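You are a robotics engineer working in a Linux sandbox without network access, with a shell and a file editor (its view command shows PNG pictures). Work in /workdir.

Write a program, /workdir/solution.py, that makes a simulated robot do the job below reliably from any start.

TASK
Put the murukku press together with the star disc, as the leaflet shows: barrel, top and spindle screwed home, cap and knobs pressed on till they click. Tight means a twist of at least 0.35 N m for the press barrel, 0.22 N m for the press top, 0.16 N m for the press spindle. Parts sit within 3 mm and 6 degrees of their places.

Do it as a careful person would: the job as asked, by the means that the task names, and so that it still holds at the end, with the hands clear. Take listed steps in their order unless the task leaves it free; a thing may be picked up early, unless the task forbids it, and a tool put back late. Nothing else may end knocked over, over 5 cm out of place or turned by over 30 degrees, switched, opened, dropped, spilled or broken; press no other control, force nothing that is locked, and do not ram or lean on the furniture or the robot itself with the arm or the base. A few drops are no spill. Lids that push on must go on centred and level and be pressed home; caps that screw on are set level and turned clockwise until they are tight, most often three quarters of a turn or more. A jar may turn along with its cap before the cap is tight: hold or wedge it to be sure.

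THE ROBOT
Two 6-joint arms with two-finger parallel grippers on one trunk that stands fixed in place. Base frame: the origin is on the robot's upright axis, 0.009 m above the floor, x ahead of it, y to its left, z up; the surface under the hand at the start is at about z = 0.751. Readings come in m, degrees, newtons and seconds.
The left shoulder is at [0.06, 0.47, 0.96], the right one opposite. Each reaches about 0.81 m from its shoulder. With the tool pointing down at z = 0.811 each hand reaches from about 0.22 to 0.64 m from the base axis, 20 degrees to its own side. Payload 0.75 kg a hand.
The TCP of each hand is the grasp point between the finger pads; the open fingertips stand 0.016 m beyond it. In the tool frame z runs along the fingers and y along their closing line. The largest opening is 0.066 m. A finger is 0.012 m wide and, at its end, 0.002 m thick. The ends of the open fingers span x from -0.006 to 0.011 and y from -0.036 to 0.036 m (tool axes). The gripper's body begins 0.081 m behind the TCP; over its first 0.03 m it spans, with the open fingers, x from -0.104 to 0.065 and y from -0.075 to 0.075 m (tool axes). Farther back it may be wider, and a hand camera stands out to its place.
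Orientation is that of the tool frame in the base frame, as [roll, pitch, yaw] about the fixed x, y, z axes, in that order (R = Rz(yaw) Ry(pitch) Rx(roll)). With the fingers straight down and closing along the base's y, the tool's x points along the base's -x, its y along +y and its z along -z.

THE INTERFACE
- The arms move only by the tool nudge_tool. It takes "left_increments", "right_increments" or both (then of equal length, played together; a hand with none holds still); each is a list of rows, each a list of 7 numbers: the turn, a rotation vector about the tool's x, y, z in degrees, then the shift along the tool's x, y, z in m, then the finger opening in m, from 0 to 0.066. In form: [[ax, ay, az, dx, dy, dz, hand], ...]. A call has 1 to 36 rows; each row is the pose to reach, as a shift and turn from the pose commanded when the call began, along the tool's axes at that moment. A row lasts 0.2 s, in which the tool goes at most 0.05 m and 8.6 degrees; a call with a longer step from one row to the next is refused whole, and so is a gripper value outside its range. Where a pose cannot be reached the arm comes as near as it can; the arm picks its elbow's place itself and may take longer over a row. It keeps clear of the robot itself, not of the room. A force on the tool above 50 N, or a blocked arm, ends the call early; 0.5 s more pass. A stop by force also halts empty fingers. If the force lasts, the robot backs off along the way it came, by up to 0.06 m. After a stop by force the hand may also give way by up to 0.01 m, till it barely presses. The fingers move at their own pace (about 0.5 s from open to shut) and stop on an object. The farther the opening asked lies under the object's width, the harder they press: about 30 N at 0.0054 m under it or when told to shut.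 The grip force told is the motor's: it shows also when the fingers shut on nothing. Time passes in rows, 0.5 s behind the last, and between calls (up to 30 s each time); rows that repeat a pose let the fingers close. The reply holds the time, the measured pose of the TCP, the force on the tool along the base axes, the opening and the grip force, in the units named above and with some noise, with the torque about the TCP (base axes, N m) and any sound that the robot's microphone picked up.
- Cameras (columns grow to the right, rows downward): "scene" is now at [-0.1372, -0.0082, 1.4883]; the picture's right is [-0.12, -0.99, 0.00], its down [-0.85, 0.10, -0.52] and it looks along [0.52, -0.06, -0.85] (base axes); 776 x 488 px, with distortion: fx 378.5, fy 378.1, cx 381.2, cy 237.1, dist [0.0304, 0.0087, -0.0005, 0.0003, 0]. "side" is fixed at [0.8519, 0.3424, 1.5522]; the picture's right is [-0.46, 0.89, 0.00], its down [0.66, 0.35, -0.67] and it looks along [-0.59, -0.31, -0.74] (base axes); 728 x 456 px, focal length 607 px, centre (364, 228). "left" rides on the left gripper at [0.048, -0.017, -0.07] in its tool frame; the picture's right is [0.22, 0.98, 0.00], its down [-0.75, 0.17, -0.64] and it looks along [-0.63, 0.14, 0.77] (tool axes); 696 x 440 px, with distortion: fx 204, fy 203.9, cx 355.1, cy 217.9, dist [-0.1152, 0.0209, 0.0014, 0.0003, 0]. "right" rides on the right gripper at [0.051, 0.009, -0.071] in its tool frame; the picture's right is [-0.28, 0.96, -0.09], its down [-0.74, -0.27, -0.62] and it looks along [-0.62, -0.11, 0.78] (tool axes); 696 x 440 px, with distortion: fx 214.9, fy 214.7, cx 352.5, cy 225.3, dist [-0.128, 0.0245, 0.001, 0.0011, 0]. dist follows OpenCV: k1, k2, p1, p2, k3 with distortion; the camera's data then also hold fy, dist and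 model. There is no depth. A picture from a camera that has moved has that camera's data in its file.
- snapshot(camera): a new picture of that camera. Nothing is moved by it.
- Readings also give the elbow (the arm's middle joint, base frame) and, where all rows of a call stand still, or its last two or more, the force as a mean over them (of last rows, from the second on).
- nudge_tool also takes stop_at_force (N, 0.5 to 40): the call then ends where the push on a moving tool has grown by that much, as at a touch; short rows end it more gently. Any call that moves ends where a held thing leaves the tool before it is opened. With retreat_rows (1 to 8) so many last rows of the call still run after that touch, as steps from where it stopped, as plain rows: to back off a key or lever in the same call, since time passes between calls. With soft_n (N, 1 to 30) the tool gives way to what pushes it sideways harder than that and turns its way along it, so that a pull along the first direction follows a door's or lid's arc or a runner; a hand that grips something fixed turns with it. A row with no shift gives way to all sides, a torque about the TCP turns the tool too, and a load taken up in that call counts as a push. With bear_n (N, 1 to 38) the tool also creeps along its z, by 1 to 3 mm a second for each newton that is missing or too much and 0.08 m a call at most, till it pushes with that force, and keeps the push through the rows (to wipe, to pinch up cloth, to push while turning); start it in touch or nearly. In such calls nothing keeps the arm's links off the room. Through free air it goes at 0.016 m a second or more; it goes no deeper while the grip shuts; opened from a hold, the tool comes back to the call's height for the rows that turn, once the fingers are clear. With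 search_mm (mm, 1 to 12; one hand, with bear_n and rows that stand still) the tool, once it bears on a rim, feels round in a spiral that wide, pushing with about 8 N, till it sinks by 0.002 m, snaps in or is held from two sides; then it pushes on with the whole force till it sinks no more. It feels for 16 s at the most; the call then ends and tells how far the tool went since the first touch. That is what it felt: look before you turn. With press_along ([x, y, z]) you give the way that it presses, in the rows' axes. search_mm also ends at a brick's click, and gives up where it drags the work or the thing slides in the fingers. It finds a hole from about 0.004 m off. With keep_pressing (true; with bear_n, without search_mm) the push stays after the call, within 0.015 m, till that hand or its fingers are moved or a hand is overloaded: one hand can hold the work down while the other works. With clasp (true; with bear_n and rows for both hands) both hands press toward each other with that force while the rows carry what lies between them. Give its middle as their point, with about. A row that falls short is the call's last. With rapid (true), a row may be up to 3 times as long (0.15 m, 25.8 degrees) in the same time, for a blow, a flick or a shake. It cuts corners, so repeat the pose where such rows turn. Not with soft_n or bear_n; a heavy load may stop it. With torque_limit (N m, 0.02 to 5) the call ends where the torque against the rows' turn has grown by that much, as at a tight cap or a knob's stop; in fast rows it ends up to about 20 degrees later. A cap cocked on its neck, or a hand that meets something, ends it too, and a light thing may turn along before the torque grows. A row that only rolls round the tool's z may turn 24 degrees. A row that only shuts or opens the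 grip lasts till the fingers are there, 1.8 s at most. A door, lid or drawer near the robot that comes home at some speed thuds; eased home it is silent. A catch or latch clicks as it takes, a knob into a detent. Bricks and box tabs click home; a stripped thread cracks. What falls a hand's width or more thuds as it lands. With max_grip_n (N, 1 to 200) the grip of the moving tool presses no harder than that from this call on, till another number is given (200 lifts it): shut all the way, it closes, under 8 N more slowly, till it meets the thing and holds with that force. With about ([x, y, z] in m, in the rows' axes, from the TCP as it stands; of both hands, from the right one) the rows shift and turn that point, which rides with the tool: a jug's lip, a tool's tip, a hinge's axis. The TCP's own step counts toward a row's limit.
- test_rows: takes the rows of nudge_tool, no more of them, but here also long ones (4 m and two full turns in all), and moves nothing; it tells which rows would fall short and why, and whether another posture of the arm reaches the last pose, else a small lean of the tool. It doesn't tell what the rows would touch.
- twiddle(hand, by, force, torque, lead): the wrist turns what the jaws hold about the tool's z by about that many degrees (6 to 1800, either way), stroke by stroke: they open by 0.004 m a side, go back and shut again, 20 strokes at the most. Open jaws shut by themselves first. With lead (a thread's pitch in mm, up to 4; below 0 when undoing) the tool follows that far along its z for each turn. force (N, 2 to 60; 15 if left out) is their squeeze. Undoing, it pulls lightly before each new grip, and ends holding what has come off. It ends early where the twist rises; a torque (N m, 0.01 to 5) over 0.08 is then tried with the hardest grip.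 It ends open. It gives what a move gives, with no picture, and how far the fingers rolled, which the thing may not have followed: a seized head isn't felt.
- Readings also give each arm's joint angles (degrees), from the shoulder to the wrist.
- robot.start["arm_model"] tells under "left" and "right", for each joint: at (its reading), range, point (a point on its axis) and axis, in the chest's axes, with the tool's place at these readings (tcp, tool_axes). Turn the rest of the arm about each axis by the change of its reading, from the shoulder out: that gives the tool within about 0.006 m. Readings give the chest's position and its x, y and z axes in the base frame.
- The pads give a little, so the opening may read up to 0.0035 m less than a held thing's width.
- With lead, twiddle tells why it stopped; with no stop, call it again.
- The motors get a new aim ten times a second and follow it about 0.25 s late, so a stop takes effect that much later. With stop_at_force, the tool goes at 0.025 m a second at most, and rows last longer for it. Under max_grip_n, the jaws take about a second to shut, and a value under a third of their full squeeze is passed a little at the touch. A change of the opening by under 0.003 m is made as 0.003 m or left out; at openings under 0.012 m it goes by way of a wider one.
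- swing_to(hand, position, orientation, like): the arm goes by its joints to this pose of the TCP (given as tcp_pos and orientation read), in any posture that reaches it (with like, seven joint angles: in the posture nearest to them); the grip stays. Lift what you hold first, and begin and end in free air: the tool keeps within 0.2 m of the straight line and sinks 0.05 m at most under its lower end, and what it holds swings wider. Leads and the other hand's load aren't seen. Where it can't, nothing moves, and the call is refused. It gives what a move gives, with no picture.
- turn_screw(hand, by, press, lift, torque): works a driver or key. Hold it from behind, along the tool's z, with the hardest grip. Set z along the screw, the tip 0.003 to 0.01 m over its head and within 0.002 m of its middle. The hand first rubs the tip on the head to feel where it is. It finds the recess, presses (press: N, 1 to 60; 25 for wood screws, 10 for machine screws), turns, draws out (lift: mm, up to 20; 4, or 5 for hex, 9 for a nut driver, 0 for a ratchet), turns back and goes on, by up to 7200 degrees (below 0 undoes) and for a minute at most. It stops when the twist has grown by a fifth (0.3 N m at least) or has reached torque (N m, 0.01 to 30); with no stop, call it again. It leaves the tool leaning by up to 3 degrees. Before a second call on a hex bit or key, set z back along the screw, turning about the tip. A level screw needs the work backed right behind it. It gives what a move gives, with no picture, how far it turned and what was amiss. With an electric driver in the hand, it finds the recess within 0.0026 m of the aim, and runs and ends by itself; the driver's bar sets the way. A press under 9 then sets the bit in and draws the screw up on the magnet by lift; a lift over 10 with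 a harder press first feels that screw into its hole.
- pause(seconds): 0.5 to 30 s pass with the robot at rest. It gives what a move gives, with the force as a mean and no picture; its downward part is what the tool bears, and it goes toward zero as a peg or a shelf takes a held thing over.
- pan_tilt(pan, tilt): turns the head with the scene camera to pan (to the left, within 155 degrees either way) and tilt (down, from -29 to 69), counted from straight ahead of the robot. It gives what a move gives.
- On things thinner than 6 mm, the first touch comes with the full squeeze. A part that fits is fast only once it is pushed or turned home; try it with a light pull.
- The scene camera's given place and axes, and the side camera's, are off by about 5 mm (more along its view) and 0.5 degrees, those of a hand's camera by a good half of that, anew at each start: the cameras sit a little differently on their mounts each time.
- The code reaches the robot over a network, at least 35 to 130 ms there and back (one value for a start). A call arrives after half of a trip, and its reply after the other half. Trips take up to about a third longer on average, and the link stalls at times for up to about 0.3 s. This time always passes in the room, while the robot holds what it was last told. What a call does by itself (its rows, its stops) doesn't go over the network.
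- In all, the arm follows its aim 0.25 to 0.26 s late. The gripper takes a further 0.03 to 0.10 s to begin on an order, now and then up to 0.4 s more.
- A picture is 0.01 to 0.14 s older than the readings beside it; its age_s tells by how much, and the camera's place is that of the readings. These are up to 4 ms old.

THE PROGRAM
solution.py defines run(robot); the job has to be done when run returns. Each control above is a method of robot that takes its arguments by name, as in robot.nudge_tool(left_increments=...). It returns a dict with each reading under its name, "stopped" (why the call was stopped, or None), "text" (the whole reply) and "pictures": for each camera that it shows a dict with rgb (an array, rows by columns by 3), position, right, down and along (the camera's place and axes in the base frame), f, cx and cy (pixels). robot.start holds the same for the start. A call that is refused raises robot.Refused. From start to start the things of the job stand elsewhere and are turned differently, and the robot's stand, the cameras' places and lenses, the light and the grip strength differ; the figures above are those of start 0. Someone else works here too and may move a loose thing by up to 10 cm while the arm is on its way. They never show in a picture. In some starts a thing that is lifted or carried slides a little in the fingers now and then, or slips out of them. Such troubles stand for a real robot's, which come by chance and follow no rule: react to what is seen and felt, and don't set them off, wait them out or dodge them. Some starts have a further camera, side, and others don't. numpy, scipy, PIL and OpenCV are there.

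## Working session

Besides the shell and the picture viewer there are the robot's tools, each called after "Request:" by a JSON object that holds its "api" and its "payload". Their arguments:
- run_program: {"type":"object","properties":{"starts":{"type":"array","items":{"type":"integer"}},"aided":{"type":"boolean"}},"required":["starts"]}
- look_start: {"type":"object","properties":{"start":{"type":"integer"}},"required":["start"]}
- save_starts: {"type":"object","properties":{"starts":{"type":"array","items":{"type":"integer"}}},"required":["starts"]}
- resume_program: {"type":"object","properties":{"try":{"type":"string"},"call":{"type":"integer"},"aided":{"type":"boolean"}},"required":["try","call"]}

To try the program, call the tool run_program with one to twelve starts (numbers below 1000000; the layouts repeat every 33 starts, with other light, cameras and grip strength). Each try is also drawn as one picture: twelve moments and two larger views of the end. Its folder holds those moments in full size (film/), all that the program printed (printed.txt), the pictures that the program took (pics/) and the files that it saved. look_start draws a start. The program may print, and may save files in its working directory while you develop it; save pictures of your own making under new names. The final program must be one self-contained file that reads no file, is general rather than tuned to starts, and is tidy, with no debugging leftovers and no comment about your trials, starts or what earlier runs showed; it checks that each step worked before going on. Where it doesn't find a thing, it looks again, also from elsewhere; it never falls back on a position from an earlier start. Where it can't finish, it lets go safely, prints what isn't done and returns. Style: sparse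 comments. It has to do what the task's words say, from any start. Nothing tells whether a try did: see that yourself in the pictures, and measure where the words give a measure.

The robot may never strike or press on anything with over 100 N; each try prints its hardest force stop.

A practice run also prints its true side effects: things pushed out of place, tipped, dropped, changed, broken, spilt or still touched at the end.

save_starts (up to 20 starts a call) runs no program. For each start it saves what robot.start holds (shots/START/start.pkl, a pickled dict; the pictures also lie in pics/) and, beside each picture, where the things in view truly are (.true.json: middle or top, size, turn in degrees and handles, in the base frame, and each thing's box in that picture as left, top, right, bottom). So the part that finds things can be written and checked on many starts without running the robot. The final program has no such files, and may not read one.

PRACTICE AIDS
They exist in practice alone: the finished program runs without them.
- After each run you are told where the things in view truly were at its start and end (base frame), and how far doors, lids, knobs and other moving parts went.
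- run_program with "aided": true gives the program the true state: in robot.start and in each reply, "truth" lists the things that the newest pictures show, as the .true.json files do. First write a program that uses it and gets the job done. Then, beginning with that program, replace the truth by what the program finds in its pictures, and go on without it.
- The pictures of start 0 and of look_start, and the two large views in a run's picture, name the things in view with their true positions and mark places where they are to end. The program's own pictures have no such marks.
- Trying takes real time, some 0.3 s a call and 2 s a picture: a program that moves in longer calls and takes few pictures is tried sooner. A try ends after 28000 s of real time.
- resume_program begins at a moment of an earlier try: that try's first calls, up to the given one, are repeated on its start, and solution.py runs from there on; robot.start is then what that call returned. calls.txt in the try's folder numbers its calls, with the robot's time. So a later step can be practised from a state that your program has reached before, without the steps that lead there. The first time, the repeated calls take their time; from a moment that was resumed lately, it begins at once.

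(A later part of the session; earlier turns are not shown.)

```bash
cd /workdir && cat src/10_geom.py src/15_hand.py src/20_view.py
```

```text
"""Puts the murukku press together with two soft arms, by eye and by touch."""
from collections import namedtuple
from contextlib import suppress
from copy import copy
from functools import cache, cached_property
from itertools import product

import cv2
import numpy as np
from scipy import ndimage, sparse
from scipy.sparse.csgraph import connected_components
from scipy.spatial import ConvexHull, cKDTree
from scipy.spatial.transform import Rotation

MM, DEG = 1e-3, np.pi / 180
X, Y, Z = np.eye(3)
DOWN = np.diag([-1.0, 1.0, -1.0])
WIDE = 0.066
ROUGH_TABLE = 0.758


class Trouble(Exception):
    """A step did not work; it may be tried again."""


# ---------------------------------------------------------------- geometry

def norm(v):
    return np.linalg.norm(v, axis=-1)


def unit(v):
    return v / np.maximum(norm(v), 1e-12)[..., None]


def wrap(angle, period=2 * np.pi):
    return (angle + period / 2) % period - period / 2


def heading_of(v):
    return np.arctan2(v[..., 1], v[..., 0])


def turn(vector):
    return Rotation.from_rotvec(vector).as_matrix()


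def turn_of(matrix):
    return Rotation.from_matrix(matrix).as_rotvec()


def uprighting(axis):
    """The least rotation that makes this axis point up."""
    across = np.cross(axis, Z)
    return turn(unit(across) * np.arctan2(norm(across), axis[2]))


def about(axis, angle):
    """Rotation matrices about coordinate axis 0, 1 or 2."""
    angle = np.asarray(angle, float)
    i, j = (axis + 1) % 3, (axis + 2) % 3
    m = np.zeros(angle.shape + (3, 3))
    m[..., axis, axis] = 1
    m[..., i, i] = m[..., j, j] = np.cos(angle)
    m[..., j, i] = np.sin(angle)
    m[..., i, j] = -m[..., j, i]
    return m


def skew(v):
    return np.cross(np.eye(3), v[..., None, :])


def pose(p=(0, 0, 0), r=np.eye(3)):
    p = np.asarray(p, float)
    t = np.zeros(np.broadcast_shapes(p.shape[:-1], r.shape[:-2]) + (4, 4))
    t[..., :3, :3], t[..., :3, 3], t[..., 3, 3] = r, p, 1
    return t


def pos(t):
    return t[..., :3, 3]


def rot(t):
    return t[..., :3, :3]


def axis_of(t):
    return t[..., :3, 2]


def inverse(t):
    return np.linalg.inv(t)


def apply(t, points):
    """Points (n, 3) under one pose or a stack of poses."""
    return points @ np.swapaxes(rot(t), -1, -2) + (pos(t)[..., None, :] if np.ndim(points) > 1 else pos(t))


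def shifted(t, by):
    return pose(pos(t) + by, rot(t))


def turned(t, r, centre):
    return pose(centre, r) @ pose(-centre) @ t


def nudged(t, step):
    return pose(pos(t) + step[:3], turn(step[3:]) @ rot(t))


def step_between(a, b):
    return np.r_[pos(b) - pos(a), turn_of(rot(b) @ rot(a).T)]


def grid(*axes):
    return np.stack(np.meshgrid(*axes, indexing='ij'), -1).reshape(-1, len(axes))


class Chain:
    """An arm's kinematics, as it is read and as it truly is."""
    # joint zeros, base shift, camera shift, camera tilt
    SPREAD = np.r_[np.array([0.6, 0.4, 0.6, 3, 3, 3]) * DEG, [6 * MM] * 3, [5 * MM] * 3, [0.3 * DEG] * 2]

    def __init__(self, start, name):
        model = start['arm_model'][name]
        points = np.array(model['point'])
        upper = points[3] - points[1]
        self.name = name
        self.side = 1 if name == 'left' else -1
        self.signs = np.array([-self.side, 1, 1, -self.side, 1, -self.side])
        self.shoulder = points[1] + start['chest position']
        self.upper, self.fore = norm(upper), norm(points[5] - points[3])
        self.hand = norm(model['tcp'] - points[5])
        ahead = about(2, -self.side * model['at'][0] * DEG) @ X
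        self.crook = np.arctan2(upper @ ahead, upper[2]) - model['at'][1] * DEG
        self.limits = np.delete(model['range'], 2, 0) * DEG
        self.errors = np.zeros(len(self.SPREAD))
        self.tcp = np.array([-0.3, 0.6, 0]) * MM

    def links(self, q):
        """Elbow, wrist and tool pose of the faultless arm."""
        base = about(2, q[..., 0])
        fore = base @ about(1, q[..., 1] + q[..., 2])
        r = fore @ about(2, q[..., 3]) @ about(1, q[..., 4]) @ about(2, q[..., 5])
        elbow = self.shoulder + self.upper * (base @ about(1, q[..., 1] + self.crook))[..., 2]
        wrist = elbow + self.fore * fore[..., 2]
        return elbow, wrist, pose(wrist + self.hand * r[..., 2], r)

    def nominal(self, q):
        return self.links(q)[2]

    def flange(self, q, errors):
        return shifted(self.nominal(q + errors[:6]), errors[6:9])

    def tool(self, q):
        return self.flange(q, self.errors) @ pose(self.tcp)

    def camera(self, q, read, errors):
        mount = inverse(self.nominal(q)) @ read
        return self.flange(q, errors) @ nudged(mount, np.r_[errors[9:], 0])

    def jacobian(self, q):
        t = self.tool(q + np.vstack([np.zeros(6), 1e-5 * np.eye(6)]))
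        return np.array([step_between(t[0], b) for b in t[1:]]).T / 1e-5

    def solve(self, t, wrist=None):
        """Joint readings that put the true tool at these poses, with the wrist bent to the given side or the easier."""
        w = pos(t) - rot(t) @ (self.tcp + self.hand * Z) - self.errors[6:9] - self.shoulder
        a, b = self.upper, self.fore
        bend = np.arccos(np.clip((norm(w) ** 2 - a * a - b * b) / (2 * a * b), -1, 1))
        heading = np.arctan2(w[..., 1], w[..., 0])
        lift = np.arctan2(norm(w[..., :2]), w[..., 2]) - np.arctan2(b * np.sin(bend), a + b * np.cos(bend))
        m = np.swapaxes(about(2, heading) @ about(1, lift + bend), -1, -2) @ rot(t)
        down, up = (np.stack([heading, lift - self.crook, bend + self.crook,
                              np.arctan2(s * m[..., 1, 2], s * m[..., 0, 2]), s * np.arccos(np.clip(m[..., 2, 2], -1, 1)),
                              np.arctan2(s * m[..., 2, 1], -s * m[..., 2, 0])], -1) - self.errors[:6] for s in (1, -1))
        if wrist is None:
            wrist = norm(up[..., 3::2] * [1.3, 1]) - norm(down[..., 3::2] * [1.3, 1])
        return np.where(np.asarray(wrist)[..., None] >= 0, down, up)

    def slack(self, q):
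        """How far the joints are from their stops, a straight elbow and a straight wrist."""
        stops = np.minimum(q - self.limits[:, 0], self.limits[:, 1] - q) - abs(self.errors[:6])
        return np.min([stops.min(-1) - 3 * DEG, q[..., 2] - self.crook - 16 * DEG, abs(q[..., 4]) - 12 * DEG], 0)

    def joints(self, reply):
        """The joint readings, made finer with the tool's reading."""
        q = np.delete(reply[self.name + '_joint angles'], 2) * self.signs * DEG
        read = pose(reply[self.name + '_tcp_pos'],
                    Rotation.from_euler('xyz', reply[self.name + '_orientation'], degrees=True).as_matrix())
        t = self.nominal(q + np.vstack([np.zeros(6), 1e-5 * np.eye(6)]))
        weight = np.r_[[15.0] * 3, [1.0] * 3]
        j = np.array([step_between(t[0], b) * weight for b in t[1:]]).T / 1e-5
        return q + np.linalg.solve(j.T @ j + np.eye(6), j.T @ (step_between(t[0], read) * weight))


def lattice(x, y, z, radius):
    """Balls (x, y, z, radius) that fill a box given by its spans in mm."""
    centres = grid(*[np.linspace(a + 0.7 * radius, b - 0.7 * radius, max(round((b - a) / radius / 1.2), 1))
                     for a, b in (x, y, z)])
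    return np.c_[centres, np.full(len(centres), radius)] * MM


# A shut finger's corners at its tip, knuckle and root, in the tool frame.
FINGER = np.array([[(-2.3, 0, 16), (8, 0, 16), (8, 2, 16), (-2.3, 2, 16)],
                   [(-27, 7, -54), (26, 7, -47), (24, 28.5, -47), (-25, 23, -54)],
                   [(-20, 7, -84), (20, 7, -84), (20, 28, -84), (-20, 28, -84)]]) * MM
GRIPPER = np.vstack([lattice((-33, 33), (-76, 76), (-118, -81), 16), lattice((-113, -30), (-23, 23), (-140, -93), 17),
                     lattice((-32, 32), (-32, 32), (-230, -118), 30), lattice((36, 64), (-30, 30), (-84, -58), 17)])


def hand_balls(opening):
    rims = np.concatenate([FINGER, (FINGER + np.roll(FINGER, 1, 1)) / 2], 1)
    finger = np.vstack([rims[0] + share * (rims[1] - rims[0]) for share in np.linspace(0, 1, 9) ** 1.5])
    finger = np.pad(finger + opening / 2 * Y, ((0, 0), (0, 1)))
    return np.vstack([finger, finger * [1, -1, 1, 1], GRIPPER])


# ---------------------------------------------------------------- pictures

def sample(image, pixels, mode=cv2.INTER_LINEAR):
    """The image at pixels (..., 2); zero outside it."""
    flat = np.asarray(pixels, np.float32).reshape(-1, 2)
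    padded = np.zeros((len(flat) // 1024 + 1, 1024, 2), np.float32)
    padded.reshape(-1, 2)[:len(flat)] = flat
    out = cv2.remap(image, padded, None, mode)
    return out.reshape((-1,) + image.shape[2:])[:len(flat)].reshape(pixels.shape[:-1] + image.shape[2:])


def tone_of(rgb):
    return cv2.GaussianBlur(cv2.log(rgb.astype(np.float32) + 40), (0, 0), 0.5)


def grain_of(tone, faint=0.015):
    """Edge direction as a doubled angle, of length near 1 on a clear edge, and how speckled the picture is."""
    gx, gy = (cv2.Sobel(tone, -1, *d, scale=1 / 8) for d in ((1, 0), (0, 1)))
    xx, xy, yy = (cv2.transform(a * b, np.ones((1, 3)) / 3) for a, b in ((gx, gx), (gx, gy), (gy, gy)))
    c, s, power = xx - yy, 2 * xy, xx + yy
    level = 0.5 * (power + cv2.dilate(power, np.ones((3, 3)))) + faint ** 2
    speckle = cv2.blur(power, (3, 3)) - cv2.magnitude(cv2.blur(c, (3, 3)), cv2.blur(s, (3, 3)))
    return np.array([c / level, s / level, speckle / (speckle + 0.04 ** 2)])


class View:
    """A picture with its camera."""

    def __init__(self, picture, chain=None, q=None, opening=None):
        self.rgb = np.ascontiguousarray(picture['rgb'], np.uint8)
        self.focal = np.array([picture['f'], picture.get('fy', picture['f'])], float)
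        self.centre = np.array([picture['cx'], picture['cy']], float) - 0.5
        self.dist = np.array(picture.get('dist', np.zeros(5)), float)
        axes = np.array([picture['right'], picture['down'], picture['along']], float).T
        self.read = self.pose = pose(picture['position'], Rotation.from_matrix(axes).as_matrix())
        self.chain, self.q, self.opening = chain, q, opening
        self.free = np.ones(self.rgb.shape[:2], np.uint8)
        if chain:
            self.pose = chain.camera(q, self.read, chain.errors)
            self.mask_fingers()

    def mask_fingers(self, *hands):
        """Marks what is hidden by the camera's own fingers, and by those of these hands (pose, opening)."""
        h, w = self.free.shape
        self.free = np.pad(np.ones((h - 6, w - 6), np.uint8), 3)
        rays = self.rays(grid(np.arange(1.5, h, 4), np.arange(1.5, w, 4))[:, ::-1])
        for tool, opening in ((self.chain.tool(self.q), self.opening), *hands):
            for side in (1, -1):
                corners = apply(tool, (FINGER.reshape(-1, 3) + opening / 2 * Y) * [1, side, 1])
                cone = ConvexHull(np.vstack([corners - pos(self.pose), 0 * X]))
                outside = (rays @ cone.equations[abs(cone.equations[:, 3]) < 1e-9, :3].T).max(1)
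                self.free &= cv2.resize(outside.reshape(-1, (w + 2) // 4), (w, h)) > 0.014

    def relative(self, frame):
        view = copy(self)
        view.pose = inverse(frame) @ self.pose
        return view

    def project(self, points):
        c = (points - pos(self.pose)) @ rot(self.pose)
        depth = np.maximum(c[..., 2], 1e-3)
        x, y = c[..., 0] / depth, c[..., 1] / depth
        k1, k2, p1, p2, k3 = self.dist
        r = x * x + y * y
        gain = 1 + r * (k1 + r * (k2 + r * k3))
        u = np.stack([x * gain + 2 * p1 * x * y + p2 * (r + 2 * x * x),
                      y * gain + 2 * p2 * x * y + p1 * (r + 2 * y * y)], -1) * self.focal + self.centre
        return np.where(((depth < 0.004) | (r > 9))[..., None], -1e4, u)

    def rays(self, pixels):
        flat = ((np.asarray(pixels, float) - self.centre) / self.focal).reshape(-1, 1, 2)
        xy = cv2.undistortPointsIter(flat, np.eye(3), self.dist, None, None, (3, 30, 1e-6))[:, 0]
        return (unit(np.c_[xy, np.ones(len(xy))]) @ rot(self.pose).T).reshape(np.shape(pixels)[:-1] + (3,))

    def shows(self, points):
        return sample(self.free, self.project(points), cv2.INTER_NEAREST) > 0

    def scale_at(self, point):
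        """Metres to a pixel."""
        return norm(point - pos(self.pose)) / self.focal[0]

    def normals(self, points, tangents):
        """The pixels of edge points, and the edges' normals there."""
        pixels = self.project(points)
        along = unit(self.project(points + 1e-4 * tangents) - pixels)
        return pixels, along[..., ::-1] * [1, -1]

    def patch(self, pixels, margin):
        """The picture's tone round these pixels, and where that part begins."""
        size = self.free.shape[::-1]
        low = np.clip(pixels.min(0) - margin, 0, np.subtract(size, 2)).astype(int)
        high = np.clip(pixels.max(0) + margin, low + 2, size).astype(int)
        return tone_of(self.rgb[low[1]:high[1], low[0]:high[0]]), low

    def edge_match(self, points, tangents, blur=0):
        pixels, n = self.normals(points, tangents)
        tone, corner = self.patch(pixels.reshape(-1, 2), 5)
        grain = np.dstack(grain_of(tone)[:2])
        grain = sample(cv2.GaussianBlur(grain, (0, 0), blur) if blur else grain, pixels - corner)
        return grain[..., 0] * (n[..., 0] ** 2 - n[..., 1] ** 2) + grain[..., 1] * 2 * n[..., 0] * n[..., 1]

    def nearest_edges(self, pixels, normals, reach):
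        """How far along each normal the likeliest edge lies, and how clear it is."""
        offsets = np.arange(-np.ceil(2 * reach + 2), np.ceil(2 * reach + 2) + 0.1, 0.5)
        line = pixels[:, None] + offsets[:, None] * normals[:, None]
        aside = normals[:, None, ::-1] * [1, -1]
        tone, corner = self.patch(pixels, offsets[-1] + 5)
        light = np.exp(sum(sample(tone, line - corner + k * aside, cv2.INTER_CUBIC) for k in (-1, 0, 1)) / 3)
        slope = np.sqrt(((light[:, 2:] - light[:, :-2]) ** 2).mean(2))
        before, here, after = slope[:, :-2], slope[:, 1:-1], slope[:, 2:]
        peak = (here >= before) & (here > after) & (sample(self.free, line[:, 2:-2], cv2.INTER_NEAREST) > 0)
        where = offsets[2:-2] + 0.25 * (after - before) / np.maximum(2 * here - before - after, 1e-6) * peak
        contrast = here / light[:, 2:-2].mean(2)
        clear = peak * contrast ** 2 / (contrast ** 2 + 0.02 ** 2)
        best = np.arange(len(pixels)), np.argmax(clear * contrast ** 0.3 * np.exp(-0.5 * (where / reach) ** 2), 1)
        return where[best], clear[best]


def fit_edges(edges, x, spread, reaches):
    """Moves parameters x till a model's edges lie on the pictures'. Returns them and their covariance.

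    edges(x) yields (view, place, tangents), where place(x) gives the edge points."""
    centre, spread = np.array(x, float), np.asarray(spread, float)
    x, cover = centre.copy(), np.diag(spread ** 2)
    for reach in reaches:
        rows, misses, weights = [np.zeros((0, len(x)))], [[]], [[]]
        for view, place, tangents in edges(x):
            if len(tangents):
                pixels, normals = view.normals(place(x), tangents)
                miss, weight = view.nearest_edges(pixels, normals, reach)
                moved = view.project(np.array([place(x + d) for d in np.diag(spread * 1e-3)]))
                rows.append(((moved - pixels) * normals).sum(2).T * 1e3)
                misses.append(miss)
                weights.append(weight)
        rows, misses, weights = np.vstack(rows), np.concatenate(misses), np.concatenate(weights)
        step = np.zeros(len(x))
        for width in (1.0, 0.6, 0.4, 0.4):
            w = weights / (1 + ((misses - rows @ step) / max(reach * width, 0.6)) ** 2) ** 2
            inv = np.linalg.inv((rows.T * w) @ rows + np.eye(len(x)))
            step = inv @ ((rows.T * w) @ misses - (x - centre) / spread)
        x, cover = x + step * spread, inv * np.outer(spread, spread)
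    return x, cover
```

```bash
cd /workdir && cat src/25_shapes.py src/26_parts.py
```

```text
# ---------------------------------------------------------------- shapes

class Lathe:
    """A profile (radius, height; mm, anticlockwise) turned about z, drawn out along x by stretch and set at x."""
    CELL, BORDER = 0.25 * MM, 30 * MM

    def __init__(self, profile, stretch=0, x=0):
        self.profile, self.stretch, self.x = np.array(profile, float) * MM, stretch * MM, x * MM

    @cached_property
    def field(self):
        size = ((self.profile.max(0) + [self.BORDER, 2 * self.BORDER]) / self.CELL).astype(int)
        solid = np.zeros(size[::-1], np.uint8)
        cv2.fillPoly(solid, [np.int32((self.profile + [0, self.BORDER]) / self.CELL * 16)], 1, shift=4)
        outside, inside = ndimage.distance_transform_edt(1 - solid), ndimage.distance_transform_edt(solid)
        return np.float32((outside - inside + solid) * self.CELL)

    def distance(self, p):
        r = np.hypot(np.maximum(abs(p[..., 0] - self.x) - self.stretch, 0), p[..., 1])
        cell = np.stack([r, p[..., 2] + self.BORDER], -1) / self.CELL
        within = np.clip(cell, 0, np.array(self.field.shape[::-1]) - 1.01)
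        return sample(self.field, within) + norm(cell - within) * self.CELL

    def edges(self, eye, spacing):
        """Points and tangents of the creases and outlines that face the eye, and the profile index of each."""
        eye = eye - self.x * X
        ahead = np.roll(self.profile, -1, 0) - self.profile
        normal = unit(ahead[:, ::-1] * [1, -1])
        earlier = np.roll(normal, 1, 0)
        radius = self.profile[:, 0]
        counts = np.ceil((2 * np.pi * radius + 4 * self.stretch) / spacing * (radius > 0)).astype(int)
        k = np.repeat(np.arange(len(radius)), counts)
        r, share = radius[k], np.concatenate([(np.arange(n) + 0.5) / n for n in counts if n])
        half, run = np.where(share < 0.5, 1, -1), share % 0.5 * (2 * np.pi * r + 4 * self.stretch)
        angle = np.minimum(run / r, np.pi)
        out = half[:, None] * np.c_[np.sin(angle), -np.cos(angle), 0 * r]
        points = r[:, None] * out + np.c_[half * (self.stretch - run + angle * r), 0 * r, self.profile[k, 1]]
        sight = unit(eye - points)
        sight = np.c_[(sight * out).sum(1), sight[:, 2]]
        a, b = (sight * normal[k]).sum(1), (sight * earlier[k]).sum(1)
        convex = (earlier[:, 0] * normal[:, 1] > earlier[:, 1] * normal[:, 0])[k]
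        sharp = ((normal * earlier).sum(1) < 0.65)[k]
        keep = (a * b < 0) & convex | (a > 0) & (b > 0) & sharp
        found = [(points[keep], np.cross(Z, out[keep]), k[keep].astype(float))]

        counts = np.round(norm(ahead) / spacing * (radius > 0)).astype(int)
        k = np.repeat(np.arange(len(radius)), counts)
        share = np.concatenate([(np.arange(n) + 0.5) / max(n, 1) for n in counts])
        r, z = (self.profile[k] + share[:, None] * ahead[k]).T
        with np.errstate(all='ignore'):
            swing = np.arccos((r + (z - eye[2]) * normal[k, 1] / normal[k, 0]) / norm(eye[:2]))
        keep = np.isfinite(swing) & (normal[k, 0] > 0)
        for side in (1, -1):
            angle = np.arctan2(eye[1], eye[0]) + side * swing[keep]
            out = np.c_[np.cos(angle), np.sin(angle), 0 * angle]
            points = r[keep, None] * out + np.c_[np.sign(out[:, 0]) * self.stretch, 0 * angle, z[keep]]
            found.append((points, unit(ahead[k[keep], :1] * out + ahead[k[keep], 1:] * Z), (k + share)[keep]))
        points, tangents, index = (np.concatenate(column) for column in zip(*found))
        return points + self.x * X, tangents, index


class Slab:
    """A board, by the pose of its underside and its sides in mm."""

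    def __init__(self, at, sides):
        self.at, self.half = at, np.array(sides) * MM / 2
        self.middle, self.extent = apply(at, self.half * Z), norm(self.half)

    def distance(self, points):
        beyond = abs((points - self.middle) @ rot(self.at)) - self.half
        return norm(np.maximum(beyond, 0)) + np.minimum(beyond.max(-1), 0)


class Thing:
    """A part where it is believed to be."""

    def __init__(self, kind, at, scale=1.0):
        self.kind, self.at, self.scale = kind, at, scale
        self.lathes = SHAPES[kind]

    def moved(self, at):
        return Thing(self.kind, at, self.scale)

    @property
    def height(self):
        return self.scale * max(lathe.profile[:, 1].max() for lathe in self.lathes)

    @property
    def radius(self):
        return self.scale * max(lathe.profile[:, 0].max() + lathe.stretch for lathe in self.lathes)

    @property
    def extent(self):
        return np.hypot(self.radius, self.height / 2)

    @property
    def middle(self):
        return apply(self.at, self.height / 2 * Z)

    @property
    def tilt(self):
        return np.arccos(np.clip(axis_of(self.at)[2], -1, 1))

    def point(self, z, x=0):
        """A point of the part, given in mm of its drawing."""
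        return apply(self.at, np.array([x, 0, z]) * MM * self.scale)

    def distance(self, points):
        local = (points - pos(self.at)) @ rot(self.at) / self.scale
        return self.scale * np.min([lathe.distance(local) for lathe in self.lathes], 0)

    def hides(self, points, eye):
        way = unit(eye - points)
        nearest = ((self.middle - points) * way).sum(1)
        test = (norm(points + nearest[:, None] * way - self.middle) < self.extent) & (nearest > -self.extent)
        if not test.any():
            return test
        first = np.maximum(nearest[test] - self.extent, 0.8 * MM)[:, None]
        lengths = first + (nearest[test, None] + self.extent - first) * np.linspace(0, 1, 36) ** 1.4
        hidden = np.zeros(len(points), bool)
        hidden[test] = (self.distance(points[test, None] + lengths[..., None] * way[test, None]) < -0.25 * MM).any(1)
        return hidden

    def edges(self, eye, spacing, others=(), striped=False):
        """The edge points and tangents that are seen from the eye; if asked, with the stripes of the spindle's thread."""
        local_eye = (eye - pos(self.at)) @ rot(self.at) / self.scale
        found = [lathe.edges(local_eye, max(spacing, self.extent / 30)) for lathe in self.lathes]
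        if striped and self.kind == 'spindle':
            angle, height = grid(heading_of(local_eye) + [-0.55, 0, 0.55], np.arange(3, 47, 1.7) * MM).T
            r = about(2, angle)
            found.append((5.5 * MM * r[..., 0] + height[:, None] * Z, r[..., 1] + 0.15 * Z))
        points = apply(self.at, self.scale * np.vstack([f[0] for f in found]))
        tangents = np.vstack([f[1] for f in found]) @ rot(self.at).T
        for thing in (self, *others):
            seen = ~thing.hides(points, eye)
            points, tangents = points[seen], tangents[seen]
        return points, tangents

    def edges_in(self, view, others=(), striped=False):
        points, tangents = self.edges(pos(view.pose), 2 * view.scale_at(self.middle), others, striped)
        seen = view.shows(points)
        return points[seen], tangents[seen]

    def skin(self):
        """Points on the surface."""
        rings = [about(2, np.arange(12) * 30 * DEG)[:, None] @ np.insert(lathe.profile, 1, 0, 1)[..., None]
                 for lathe in self.lathes]
        points = [ring.reshape(-1, 3) + (lathe.x + lathe.stretch * np.sign(ring.reshape(-1, 3))) * X
                  for ring, lathe in zip(rings, self.lathes)]
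        return apply(self.at, self.scale * np.vstack(points))

    def flipped(self):
        return self.moved(self.at @ pose(self.height * Z, about(0, np.pi)))

    def levelled(self):
        """The thing stood straight, on whichever end is lower."""
        r = uprighting(axis_of(self.at) * np.sign(axis_of(self.at)[2]))
        return self.moved(pose(self.middle, r) @ pose(-self.middle) @ self.at)

    def agreement(self, views, others=(), moves=np.eye(4), blur=0):
        """How well the views' edges bear the thing out, from 0 to 1; or that after each of some small moves."""
        edges = [(view, *self.edges_in(view, others, True)) for view in views]
        matches = [view.edge_match(apply(moves, p), t, blur).sum(-1) for view, p, t in edges if len(p)]
        return sum(matches, 0 * moves[..., 0, 0]) / (10 + sum(len(p) for _, p, _ in edges))

    def fitted(self, *arguments, **options):
        return fit_together([self], *arguments, **options)[0]


def fit_together(things, views, shift, tilt=0, reaches=(3, 1.5, 1), others=(), growth=0):
    """The things, moved as one onto their edges in the views; shift, tilt and growth tell how far they may be off."""
    middle = things[-1].middle

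    def placed(x):
        r = turn(x[3:6])
        return [Thing(t.kind, pose(middle + x[:3] + (1 + x[6]) * r @ (pos(t.at) - middle), r @ rot(t.at)),
                      t.scale * (1 + x[6])) for t in things]

    def edges(x):
        group = placed(x)
        for view in views:
            found = [t.edges_in(view, [o for o in (*group, *others) if o is not t]) for t in group]
            points, tangents = (np.vstack(column) for column in zip(*found))
            local = (points - middle - x[:3]) @ turn(x[3:6]) / (1 + x[6])
            yield view, lambda y, local=local: middle + y[:3] + (1 + y[6]) * local @ turn(y[3:6]).T, tangents

    spread = np.r_[shift * np.ones(3), tilt * np.ones(3), growth] + 1e-6
    return placed(fit_edges(edges, np.zeros(7), spread, reaches)[0])


SHAPES = {
    'stand': [Lathe([(0, 0), (70, 0), (74.8, 3), (74.8, 11), (71.5, 14.2), (0, 14.2)]),
              Lathe([(18.3, 59.3), (33.8, 59.3), (33.8, 76), (25.5, 76), (25.5, 64.6), (18.3, 64.6)])],
    'disc': [Lathe([(0, 0), (23.5, 0), (23.9, 2.5), (0, 2.5)])],
    'barrel': [Lathe([(22, 0), (24.5, 0), (24.5, 11.6), (27.8, 11.6), (27.8, 17), (25, 17), (25, 75), (22, 75)])],
    'piston': [Lathe([(0, 0), (20, 0), (21.2, 1), (21.2, 8.3), (7, 8.3), (7, 57.3), (10, 57.3), (10, 72.2), (0, 72.2)])],
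    'top': [Lathe([(25.7, 0), (28.8, 0), (28.8, 14.5), (26.9, 16), (13, 16), (13, 31.3), (12.1, 32), (6.1, 32),
                   (6.1, 12.3), (25.7, 12.3)])],
    'spindle': [Lathe([(0, 0), (4, 0), (5.4, 1.5), (5.4, 49.2), (11, 49.2), (11, 61), (5.4, 61), (5.4, 72.7),
                       (3.2, 72.7), (3.2, 79.7), (2, 81), (0, 81)])],
    'handle': [Lathe([(5.4, 0), (10.9, 0), (10.9, 12), (5.4, 12)]),
               Lathe([(0, 0.6), (6.8, 0.6), (6.8, 8), (0, 8)], stretch=54),
               Lathe([(0, 8), (3.4, 8), (3.4, 23), (2.6, 24), (0, 24)], x=53.1),
               Lathe([(0, 8), (3.4, 8), (3.4, 23), (2.6, 24), (0, 24)], x=-53.1)],
    'cap': [Lathe([(4, 0), (8.8, 0), (8.8, 9), (6.1, 11.8), (0, 11.8), (0, 9), (4, 9)])],
    'knob': [Lathe([(4.3, 0), (8.5, 0), (8.8, 6.3), (11, 15.5), (11.4, 21.2), (11, 26.2), (7.8, 30.8), (0, 30.8),
                    (0, 17), (4.3, 17)])],
    'holder': [Lathe([(6.7, 0), (14.8, 0), (14.8, 30), (6.7, 30)])],
    'bottle cap': [Lathe([(0, 0), (18.5, 0), (18.5, 51), (0, 51)])],
}
SHAPES['spare disc'] = SHAPES['disc']
WEIGHTS = {'disc': 0.3, 'barrel': 2.2, 'piston': 0.9, 'top': 1.7, 'spindle': 0.7, 'handle': 0.5}
```

```bash
cd /workdir && cat src/30_calib.py src/40_arm.py src/45_bench.py
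```

```text
# ---------------------------------------------------------------- self-calibration

CARD_WIDTH, CARD_HEIGHT, CARD_LEAN = 0.42, 0.297, 0.52


def card_pose(x, y, yaw, z):
    """The leaflet's frame: origin amid its lower edge, x to the right, y up the page."""
    return pose(np.stack(np.broadcast_arrays(x, y, z), -1), about(2, yaw - 90 * DEG) @ about(0, 90 * DEG - CARD_LEAN))


def card_rim(inset):
    u = np.linspace(-1, 1, 14) * (CARD_WIDTH / 2 - 0.01)
    v = np.linspace(0.01, CARD_HEIGHT - 0.01, 12)
    return np.vstack([grid(u, [inset, CARD_HEIGHT - inset], [0]),
                      grid([inset - CARD_WIDTH / 2, CARD_WIDTH / 2 - inset], v, [0])])


def find_card(view):
    """The leaflet's pose, and by how much its margin is whiter than what lies round it."""
    white = view.rgb.min(2).astype(np.float32)
    face = grid(np.linspace(-0.19, 0.19, 7), np.linspace(0.02, 0.27, 5), [0])
    tries = grid(np.arange(0.36, 0.8, 0.012), np.arange(-0.4, 0.5, 0.012), np.arange(-24, 25, 3) * DEG)
    for step in (0.012, 0.005, 0.002):
        t = card_pose(*tries.T, ROUGH_TABLE)
        inner, outer, paper = (np.vstack([sample(white, view.project(apply(some, p))) for some in np.array_split(t, 50)])
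                               for p in (card_rim(max(step, 0.004)), card_rim(-max(step, 0.004)), face))
        contrast = np.clip(inner - outer, -30, 50).mean(1)
        best = np.argmax(contrast + 0.2 * paper.mean(1))
        tries = tries[best] + grid(*[np.arange(-4, 5)] * 3) * [0.4 * step, 0.4 * step, 2 * step]
    return t[best], contrast[best]


def plane_features(view, plane, size, pitch):
    """SIFT features of a view that is laid flat onto a plane: their places in it and their descriptors."""
    w, h = (int(s / pitch) for s in size)
    cells = grid(np.arange(h), np.arange(w), [0])[:, [1, 0, 2]] * pitch
    pixels = view.project(apply(plane, cells)).reshape(h, w, 2)
    flat = sample(cv2.cvtColor(view.rgb, cv2.COLOR_RGB2GRAY), pixels, cv2.INTER_CUBIC)
    mask = cv2.erode(sample(view.free, pixels, cv2.INTER_NEAREST), np.ones((9, 9)))
    keys, codes = cv2.SIFT_create(900, contrastThreshold=0.02).detectAndCompute(flat, mask)
    small = [i for i, k in enumerate(keys) if k.size < 14]
    if len(small) < 8:
        return np.zeros((0, 2)), None
    return (np.array([keys[i].pt for i in small]) - 0.25) * pitch, codes[small]


def match_features(first, second, tolerance):
    (p, d), (q, e) = first, second
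    if d is None or e is None:
        return np.zeros((0, 2), int)
    cost = (d * d).sum(1)[:, None] + (e * e).sum(1) - 2 * d @ e.T
    cost[(abs(p[:, :1] - q[:, 0]) > 0.07) | (abs(p[:, 1:] - q[:, 1]) > 0.07)] = 4e5
    best, mate = np.partition(cost, 1, axis=1), cost.argmin(1)
    mutual = cost.argmin(0)[mate] == np.arange(len(p))
    good = np.flatnonzero(mutual & (best[:, 0] < np.minimum(0.55 * best[:, 1], 6e4)))
    if len(good) >= 8:
        _, inliers = cv2.findHomography(p[good] / MM, q[mate[good]] / MM, cv2.RANSAC, tolerance / MM)
        good = good[inliers.ravel() > 0]
    return np.c_[good, mate[good]] if len(good) >= 8 else np.zeros((0, 2), int)


def plane_tracks(views, plane, size, pitch, tolerance):
    """Points near a plane that three or more views show: (view, point, ray in the camera) and the points."""
    features = [plane_features(v, plane, size, pitch) for v in views]
    first = np.cumsum([0] + [len(f[0]) for f in features])
    pairs = np.vstack([match_features(features[i], features[j], tolerance) + first[[i, j]]
                       for i in range(len(views)) for j in range(i)])
    graph = sparse.coo_matrix((np.ones(len(pairs)), pairs.T), shape=(first[-1],) * 2)
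    label = connected_components(graph, directed=False)[1]
    keep = np.bincount(label)[label] >= 3
    seen_by = np.repeat(np.arange(len(views)), np.diff(first))[keep]
    spots = apply(plane, np.pad(np.vstack([f[0] for f in features])[keep], ((0, 0), (0, 1))))
    _, one, point = np.unique(label[keep], return_index=True, return_inverse=True)
    cameras = np.array([v.pose for v in views])[seen_by]
    return seen_by, point, unit(np.einsum('nji,nj->ni', rot(cameras), spots - pos(cameras))), spots[one]


def blocks(values, first_column, width):
    """A sparse matrix with one block (rows, columns) a sighting, starting at the given columns."""
    n, rows, columns = values.shape
    index = np.broadcast_to(first_column[:, None, None] + np.arange(columns), values.shape)
    return sparse.csr_matrix((values.ravel(), index.ravel(), np.arange(n * rows + 1) * columns), (n * rows, width))


def adjust(views, chains, seen_by, point, rays, points):
    """Bundle adjustment of both arms' errors and the head camera's. Returns the points and how often each fits."""
    n = len(Chain.SPREAD)
    spread = np.r_[Chain.SPREAD, Chain.SPREAD, [6 * MM] * 3, [0.5 * DEG] * 3,
                   np.tile([0.12 * MM] * 3 + [0.03 * DEG] * 3, len(views))]
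    x, first_guess = np.zeros(len(spread)), points

    def place(view, errors):
        t = view.chain.camera(view.q, view.read, errors[:n]) if view.chain else nudged(view.read, errors[:6])
        return nudged(t, errors[-6:])

    owned = [np.r_[chains.index(v.chain) * n + np.arange(n) if v.chain else 2 * n + np.arange(6),
                   2 * n + 6 * (i + 1) + np.arange(6)] for i, v in enumerate(views)]
    for scale in np.maximum(0.05 * 0.6 ** np.arange(16), 0.0012):
        cameras = np.array([place(v, x[own]) for v, own in zip(views, owned)])
        moves = np.zeros((len(views), 6, len(x)))
        for v, own, t, move in zip(views, owned, cameras, moves):
            move[:, own] = np.array([step_between(t, place(v, x[own] + d)) for d in 1e-5 * np.eye(len(own))]).T / 1e-5
        moves = moves.reshape(-1, len(x))
        sight = points[point] - pos(cameras)[seen_by]
        seen, expected = np.einsum('nij,nj->ni', rot(cameras)[seen_by], rays), unit(sight)
        miss = expected - seen
        weight = 1 / np.sqrt(1 + (norm(miss) / scale) ** 2)[:, None, None] / 0.0015
        across = (np.eye(3) - expected[:, :, None] * expected[:, None]) / norm(sight)[:, None, None]
        jc = blocks(np.concatenate([-across, skew(seen)], 2) * weight, 6 * seen_by, 6 * len(views))
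        jp = blocks(across * weight, 3 * point, points.size)
        residual = (miss * weight[:, 0]).ravel()
        hp = (jp.T @ jp + 10 * sparse.identity(points.size)).tobsr((3, 3))
        hp.data = np.linalg.inv(hp.data)
        mixed = jc.T @ jp
        gp = -jp.T @ residual - 10 * (points - first_guess).ravel()
        reduced = moves.T @ (jc.T @ jc - mixed @ hp @ mixed.T).toarray() @ moves + np.diag(spread ** -2)
        dx = np.linalg.solve(reduced, moves.T @ (-jc.T @ residual - mixed @ (hp @ gp)) - x / spread ** 2)
        x = x + dx
        points = points + (hp @ (gp - mixed.T @ (moves @ dx))).reshape(-1, 3)
    for i, chain in enumerate(chains):
        chain.errors = x[i * n:(i + 1) * n]
    for v, own in zip(views, owned):
        v.pose = place(v, x[own])
        if v.chain:
            v.mask_fingers()
    return points, norm(miss) < 0.003


def calibrate(views, chains, card):
    """Finds the arms' errors from the print on the leaflet and the marks on the table."""
    on_card = plane_tracks(views, card @ pose([-0.24, -0.02, 0]), (0.48, 0.34), 1.0 * MM, 1.5 * MM)
    on_table = plane_tracks(views, pose([pos(card)[0] - 0.28, -0.62, ROUGH_TABLE + 0.005]), (0.54, 1.2), 1.3 * MM, 3 * MM)
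    count = len(on_card[3])
    on_table[1][:] += count
    seen_by, point, rays, points = (np.concatenate(both) for both in zip(on_card, on_table))
    points, fits = adjust(views, chains, seen_by, point, rays, points)
    sure = np.bincount(point[fits], minlength=len(points)) >= 4
    return points[:count][sure[:count]], points[count:][sure[count:]], np.bincount(seen_by[fits], minlength=len(views))


def card_through(points, card):
    """The leaflet's pose, moved onto these points of its print."""
    for _ in range(3):
        off = (points - np.median(points, 0)) @ axis_of(card)
        near = points[abs(off - np.median(off)) < 0.012]
        normal = np.linalg.svd(near - near.mean(0), full_matrices=False)[2][2]
        card = card_pose(*pos(card)[:2], wrap(heading_of(normal), np.pi), ROUGH_TABLE)
        card = shifted(card, (near.mean(0) - pos(card)) @ axis_of(card) / axis_of(card)[0] * X)
    return card


# ---------------------------------------------------------------- moving

class Arm(Chain):
    """Drives one arm in joint space, allowing for the joints' friction and softness."""
    SAG = np.array([0, 3.47, 1.78, 9.4, 5.0, 0]) * DEG
    FRICTION, RUB = np.array([0.145, 0.415, 0.39, 0.06, 0.157, 0.13]) * DEG, np.array([0, 0.52, 0, 0.35, 0.4, 0])
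    STIFFNESS = np.array([43, 200, 227, 10.4, 37, 10.4])

    def __init__(self, bot, name):
        super().__init__(bot.robot.start, name)
        self.bot = bot
        self.q = self.joints(bot.reply)
        self.asked, self.load, self.hold, self.plans = WIDE, None, None, []
        self.halted()
        self.eye = View(bot.reply['pictures'][name], self, self.q, WIDE).relative(self.at)
        self.parked = self.solve(pose([0.3, 0.5 * self.side, 1.08], DOWN))

    @property
    def at(self):
        return self.tool(self.q)

    @property
    def opening(self):
        return self.bot.reply[self.name + '_opening']

    @property
    def holding(self):
        return self.asked == 0 and self.opening > 5 * MM

    @property
    def force(self):
        return np.array(self.bot.reply.get(self.name + '_mean force', self.bot.reply[self.name + '_wrist_force']))

    def twist(self, centre):
        """The torque on the tool about the upright through a point."""
        return (self.bot.reply[self.name + '_wrist_torque'] + np.cross(pos(self.at) - centre, self.force))[2]

    @property
    def other(self):
        return self.bot.arms[self.side > 0]

    def balls(self, q, opening, load=None):
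        """The centres and radii of balls that make up the hand, its load and the forearm, in each posture."""
        balls = hand_balls(opening)
        if load:
            balls = np.vstack([balls, np.pad(load.skin(), ((0, 0), (0, 1)))])
        elbow, wrist, _ = self.links(q)
        forearm = wrist[:, None] + np.linspace(0, 1, 7)[:, None] * (elbow - wrist)[:, None]
        return np.concatenate([apply(self.tool(q), balls[:, :3]), forearm], 1), np.r_[balls[:, 3], [0.05] * 7]

    def send(self, aims, **options):
        """Plays joint aims as rows, with more rows between those that lie too far apart. Tells if they were stopped."""
        rows, last = [], self.aim
        for aim in aims:
            step = step_between(self.nominal(last), self.nominal(aim))
            count = int(max(norm(step[:3]) / 0.046, norm(step[3:]) / (8 * DEG))) + 1
            rows += list(np.linspace(last, aim, count + 1)[1:])
            last = aim
        for first in range(0, len(rows), 36):
            part = np.array(rows[first:first + 36])
            steps = inverse(self.nominal(self.aim)) @ self.nominal(part)
            table = np.c_[turn_of(rot(steps)) / DEG, pos(steps), np.full(len(part), self.asked)]
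            self.aim = part[-1]
            reply = self.bot.call('nudge_tool', **{self.name + '_increments': table.tolist()}, **options)
            if reply['stopped']:
                return self.halted()
        return False

    def halted(self):
        self.aim, self.unsure = self.relaxed(), True
        return True

    def relaxed(self):
        """The aim that just holds the arm where it is."""
        self.bias, self.going = np.zeros((2, 6)), np.zeros(6)
        return self.aims_for(self.q[None])[0]

    def anchor(self):
        """A swing on the spot makes the aim known again after a stop."""
        if self.unsure:
            self.swing(self.q)

    def bending(self, q, wrench):
        """How far the aims have to lie beyond the joints for the tool to exert this force and torque."""
        return self.jacobian(q).T @ wrench / self.STIFFNESS

    def aims_for(self, path):
        """The aims lead the joints by their sag under the weight of the arm and its load, and by their friction."""
        elbow, wrist, tool = self.links(path[:, None] + np.vstack([np.zeros(6), 1e-5 * np.eye(6)]))
        heights = np.array([0.29 * elbow + 0.467 * wrist + 0.243 * pos(tool), pos(tool)])[..., 2]
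        own, carried = (heights[..., 1:] - heights[..., :1]) / 1e-5
        sags = self.SAG * own + WEIGHTS.get(self.load and self.load.kind, 0) / self.STIFFNESS * carried
        aims = []
        for q, last, sag in zip(path, [self.q, *path], sags):
            self.going = np.clip(self.going + (q - last) / (0.02 * DEG), -1, 1)
            aims.append(q + sag + self.bias[0] + self.going * (self.FRICTION + self.RUB * abs(sag) + self.bias[1]))
        return aims

    def follow(self, path, rest=2, push=0, **options):
        """Goes along a path, bearing down on the way if asked to. Tells if it was stopped."""
        aims = self.aims_for(np.array(path))
        pushing = [aim + self.bending(q, np.r_[-push * Z, 0, 0, 0]) for aim, q in zip(aims, path)]
        return self.send(pushing + rest * aims[-1:], **options)

    def swing(self, goal):
        """Goes straight in joint space."""
        self.bias = np.zeros((2, 6))
        aim = self.aims_for(goal[None])[0]
        t = self.nominal(aim)
        try:
            reply = self.bot.call('swing_to', hand=self.name, position=pos(t).tolist(),
                                  orientation=Rotation.from_matrix(rot(t)).as_euler('xyz', degrees=True).tolist(),
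                                  like=np.insert(aim * self.signs / DEG, 2, 0).tolist())
        except Trouble:
            return self.follow(np.linspace(self.q, goal, int(abs(goal - self.q).max() / (4 * DEG)) + 2)[1:])
        self.aim, self.unsure = aim, False
        return bool(reply['stopped']) and self.halted()

    def line_to(self, target, pace=0.01):
        start = self.at
        step = step_between(start, target)
        count = int(max(norm(step[:3]) / pace, norm(step[3:]) / (6 * DEG))) + 1
        return self.solve(np.array([nudged(start, step * k / count) for k in range(1, count + 1)]), self.q[4])

    def track(self, path, rest):
        """Follows a path and learns from the miss at its end."""
        if self.follow(path, rest):
            raise Trouble(self.bot.reply['stopped'])
        self.bias = np.clip(self.bias + (path[-1] - self.q) * [np.full(6, 0.3), 0.2 * self.going], -0.6 * DEG, 0.6 * DEG)

    def move(self, target, pace=0.01):
        self.track(self.line_to(target, pace), 2)

    def creep(self, target, point, across=0.3 * MM, up=0.8 * MM):
        """Takes a point of the tool (given at the target) nearer, by the joints that can do it most finely.
        Tells if it is there already."""
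        weigh = np.block([[np.eye(3), -skew(point - pos(target))], [np.zeros((3, 3)), np.eye(3)]])
        weigh /= np.array([across, across, up, 0.7 * DEG, 0.7 * DEG, 1.5 * DEG])[:, None]
        miss = weigh @ step_between(self.at, target)
        if max(norm(miss[:2]), abs(miss[2]), norm(miss[3:])) < 1.4:
            return True
        effect, choices = weigh @ self.jacobian(self.q), grid(*[[0, 1]] * 6)[1:]
        moves = np.linalg.pinv(effect * choices[:, None]) @ miss
        scatter = choices * (0.025 * DEG + 0.1 * abs(np.sign(moves) - self.going) * self.FRICTION)
        left = norm(moves @ effect.T - miss) ** 2 + norm(scatter * norm(effect.T)) ** 2
        self.track([self.q + moves[np.argmin(left)]], 1)
        return False

    def settle(self, target, point, tries, **limits):
        return any(self.creep(target, point, **limits) for _ in range(tries))

    def grip(self, opening, force=200):
        self.asked = float(np.clip(opening, 0, WIDE))
        self.send([self.aim] * 2, max_grip_n=force)
        return self.opening

    def look(self):
        if not self.bot.still:
            self.bot.call('pause', seconds=0.5)
        picture = self.bot.call('snapshot', camera=self.name)['pictures'][self.name]
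        view = View(picture, self, self.q, self.opening)
        view.mask_fingers((self.other.at, self.other.opening))
        return view


class Bot:
    def __init__(self, robot):
        self.robot, self.reply, self.still, self.heard = robot, robot.start, True, ''
        self.arms = [Arm(self, 'left'), Arm(self, 'right')]

    def call(self, control, **arguments):
        try:
            reply = getattr(self.robot, control)(**arguments)
        except self.robot.Refused as refusal:
            raise Trouble(str(refusal)) from refusal
        self.heard += str(reply.get('heard', ''))
        if 'left_joint angles' in reply:
            self.reply, self.still = reply, control != 'swing_to'
            for arm in self.arms:
                arm.q = arm.joints(reply)
        return reply

    def look(self):
        return View(self.call('snapshot', camera='scene')['pictures']['scene'])


# ---------------------------------------------------------------- room to move

CLUTTER = 0.12
STEPS = ['disc', 'barrel', 'piston', 'top', 'spindle', 'handle', 'cap', 'knob', 'knob']


class Bench:
    """The table and what stands on it."""

    def __init__(self, bot):
        self.bot = bot
        self.level, self.scale, self.card, self.front = ROUGH_TABLE, 1.0, None, None
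        self.press, self.placed, self.loose, self.boards = [], [], [], []
        self.unseen, self.lost = CLUTTER, False

    @property
    def solids(self):
        return self.press + self.placed + self.loose

    @property
    def middle(self):
        """A frame amid the work, square to the leaflet."""
        return pose([*pos(self.card)[:2], self.level], about(2, heading_of(-axis_of(self.card)))) @ pose([-0.085, -0.12, 0])

    def part(self, kind):
        return next(thing for thing in self.press if thing.kind == kind)

    def distance(self, points, skip=()):
        """The press's loose parts may be brushed aside, so they count as a little less solid."""
        on_card = (points - pos(self.card)) @ rot(self.card)
        card = np.max([abs(on_card[..., 0]) - CARD_WIDTH / 2, on_card[..., 2],
                       points[..., 2] - pos(self.card)[2] - CARD_HEIGHT * np.cos(CARD_LEAN)], 0)
        trunk = np.maximum(points[..., 0] - 0.19, points[..., 2] - 0.845)
        least = np.min([points[..., 2] - self.level - self.unseen, card - 2 * MM, trunk], 0)
        unsure = [Slab(stand.at, [130, 130, 225]) for stand in self.press[:1] if self.unseen]
        for thing in self.solids + self.boards + unsure:
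            if thing not in skip:
                near = ((points - thing.middle) ** 2).sum(-1) < (thing.extent + 0.05) ** 2
                gap = thing.distance(points[near])
                if thing in self.loose and thing.kind in STEPS:
                    gap = np.maximum(gap, 1.7 * MM + 0.15 * gap)
                least[near] = np.minimum(least[near], gap)
        return least

    def astray(self, points):
        """How far points lie outside the part of the table whose things are known."""
        known = [t.skin() for t in self.solids] + [apply(b.at, grid([-1, 1], [-1, 1], [0]) * b.half) for b in self.boards]
        hull = ConvexHull(np.vstack(known + [grid([-0.3, 0.25], [-0.6, 0.6], [0])])[:, :2]).equations
        return (points[..., :2] @ hull[:, :2].T + hull[:, 2]).max(-1)

    def gaps(self, arm, q, opening, load=None, skip=()):
        """The distances of the hand's, the forearm's and a load's points from everything else."""
        points, radii = arm.balls(q, opening, load)
        least = self.distance(points, skip)
        others, sizes = arm.other.balls(np.vstack([arm.other.q, *arm.other.plans]), WIDE)
        for size in (0, 0.017, 0.03, 0.05):
            tree = cKDTree(others[:, abs(sizes - size) < 0.004].reshape(-1, 3))
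            least = np.minimum(least, tree.query(points, distance_upper_bound=0.13)[0] - size - 0.008)
        low = points[..., 2] - radii < self.level + CLUTTER + 0.01
        least -= radii
        if low.any() and not self.unseen:
            unknown = 0.04 - self.astray(points[low]) - np.broadcast_to(radii, low.shape)[low]
            least[low] = np.minimum(least[low], np.maximum(unknown, 3 * MM))
        return least

    def cost(self, arm, tools, opening, rises, thing=None, skip=(), wrist=None):
        """How awkward it is to come straight down to each tool pose at a thing; infinite where that can't be done."""
        wrist, total = arm.solve(tools, wrist)[:, 4], np.zeros(len(tools))
        for rise in rises:
            slack = arm.slack(arm.solve(shifted(tools, rise * Z), wrist))
            total = np.maximum(total, np.where(slack < 0, np.inf, 1.5 * np.exp(-abs(slack) / (8 * DEG))))
        for rise in rises:
            left = np.isfinite(total)
            q = arm.solve(shifted(tools[left], rise * Z), wrist[left])
            gaps = self.gaps(arm, q, opening, skip=(thing, *skip))
            if thing:
                points, radii = arm.balls(q, opening)
                gaps = np.minimum(gaps, 2 * (thing.distance(points) - radii))
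            crowding = 0.05 * np.exp(-abs(gaps) / (4 * MM)) + np.exp(-abs(gaps) / (0.6 * MM))
            total[left] += np.where(gaps.min(1) < 0.5 * MM, np.inf, crowding.sum(1))
        return total

    def route(self, arm, goal, load=None, leeway=0.012):
        """Joint waypoints to the goal that keep clear of everything."""
        ends = np.array([arm.q, goal])
        room, tips = self.gaps(arm, ends, arm.opening, load).min(1), pos(arm.tool(ends))

        def spare(a, b):
            path = a + (b - a) * np.sin(np.linspace(0, np.pi / 2, int(abs(b - a).max() / (2 * DEG)) + 12))[:, None] ** 2
            wanted = (room + 0.2 * norm(pos(arm.tool(path))[:, None] - tips)).min(1) - MM
            return min((self.gaps(arm, path, arm.opening, load).min(1) - np.minimum(wanted, 0.022)).min(), 0)

        def exits(q):
            t, found = arm.tool(q), [(0, 0, q)]
            inward = unit((arm.shoulder - pos(t)) * [1, 1, 0])
            steps = [rise * Z for rise in (0.06, 0.13, 0.22, 0.3)]
            steps += [far * way + rise * Z for way in (-axis_of(t), arm.side * Y, -X, inward)
                      for far, rise in ((0.07, 0.01), (0.14, 0.03), (0.1, 0.12))]
            for step in steps:
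                vias = arm.solve(shifted(t, step + np.linspace(0, 0.2, 11)[:, None] * inward), q[4])
                for via in vias[vias[:, 2] > arm.crook + 16 * DEG][:1]:
                    via = via if arm.slack(via) > 0 and abs(via - q).max() < 1.5 else np.r_[via[:3], q[3:]]
                    found.append((norm(step), spare(q, via), via))
            return found

        best, way = spare(*ends), []
        if best < 0:
            for first, last in sorted(product(*map(exits, ends)), key=lambda pair: pair[0][0] + pair[1][0]):
                if min(first[1], last[1]) > best + 0.5 * MM:
                    least = min(first[1], last[1], spare(first[2], last[2]))
                    if least > best:
                        best, way = least, [via for far, _, via in (first, last) if far]
        note('   route', best / MM) if best < -2 * MM and leeway > 0.01 else 0
        if best < -leeway:
            raise Trouble('there is no free way for the arm')
        return way + [goal]

    def go(self, arm, goal, load=None, **options):
        for via in self.route(arm, goal, load, **options):
            if arm.swing(via):
                raise Trouble(self.bot.reply['stopped'])

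    def park(self, arm):
        arm.plans = []
        if abs(arm.q - arm.parked).max() > 5 * DEG:
            self.go(arm, arm.parked, leeway=0.03)
```

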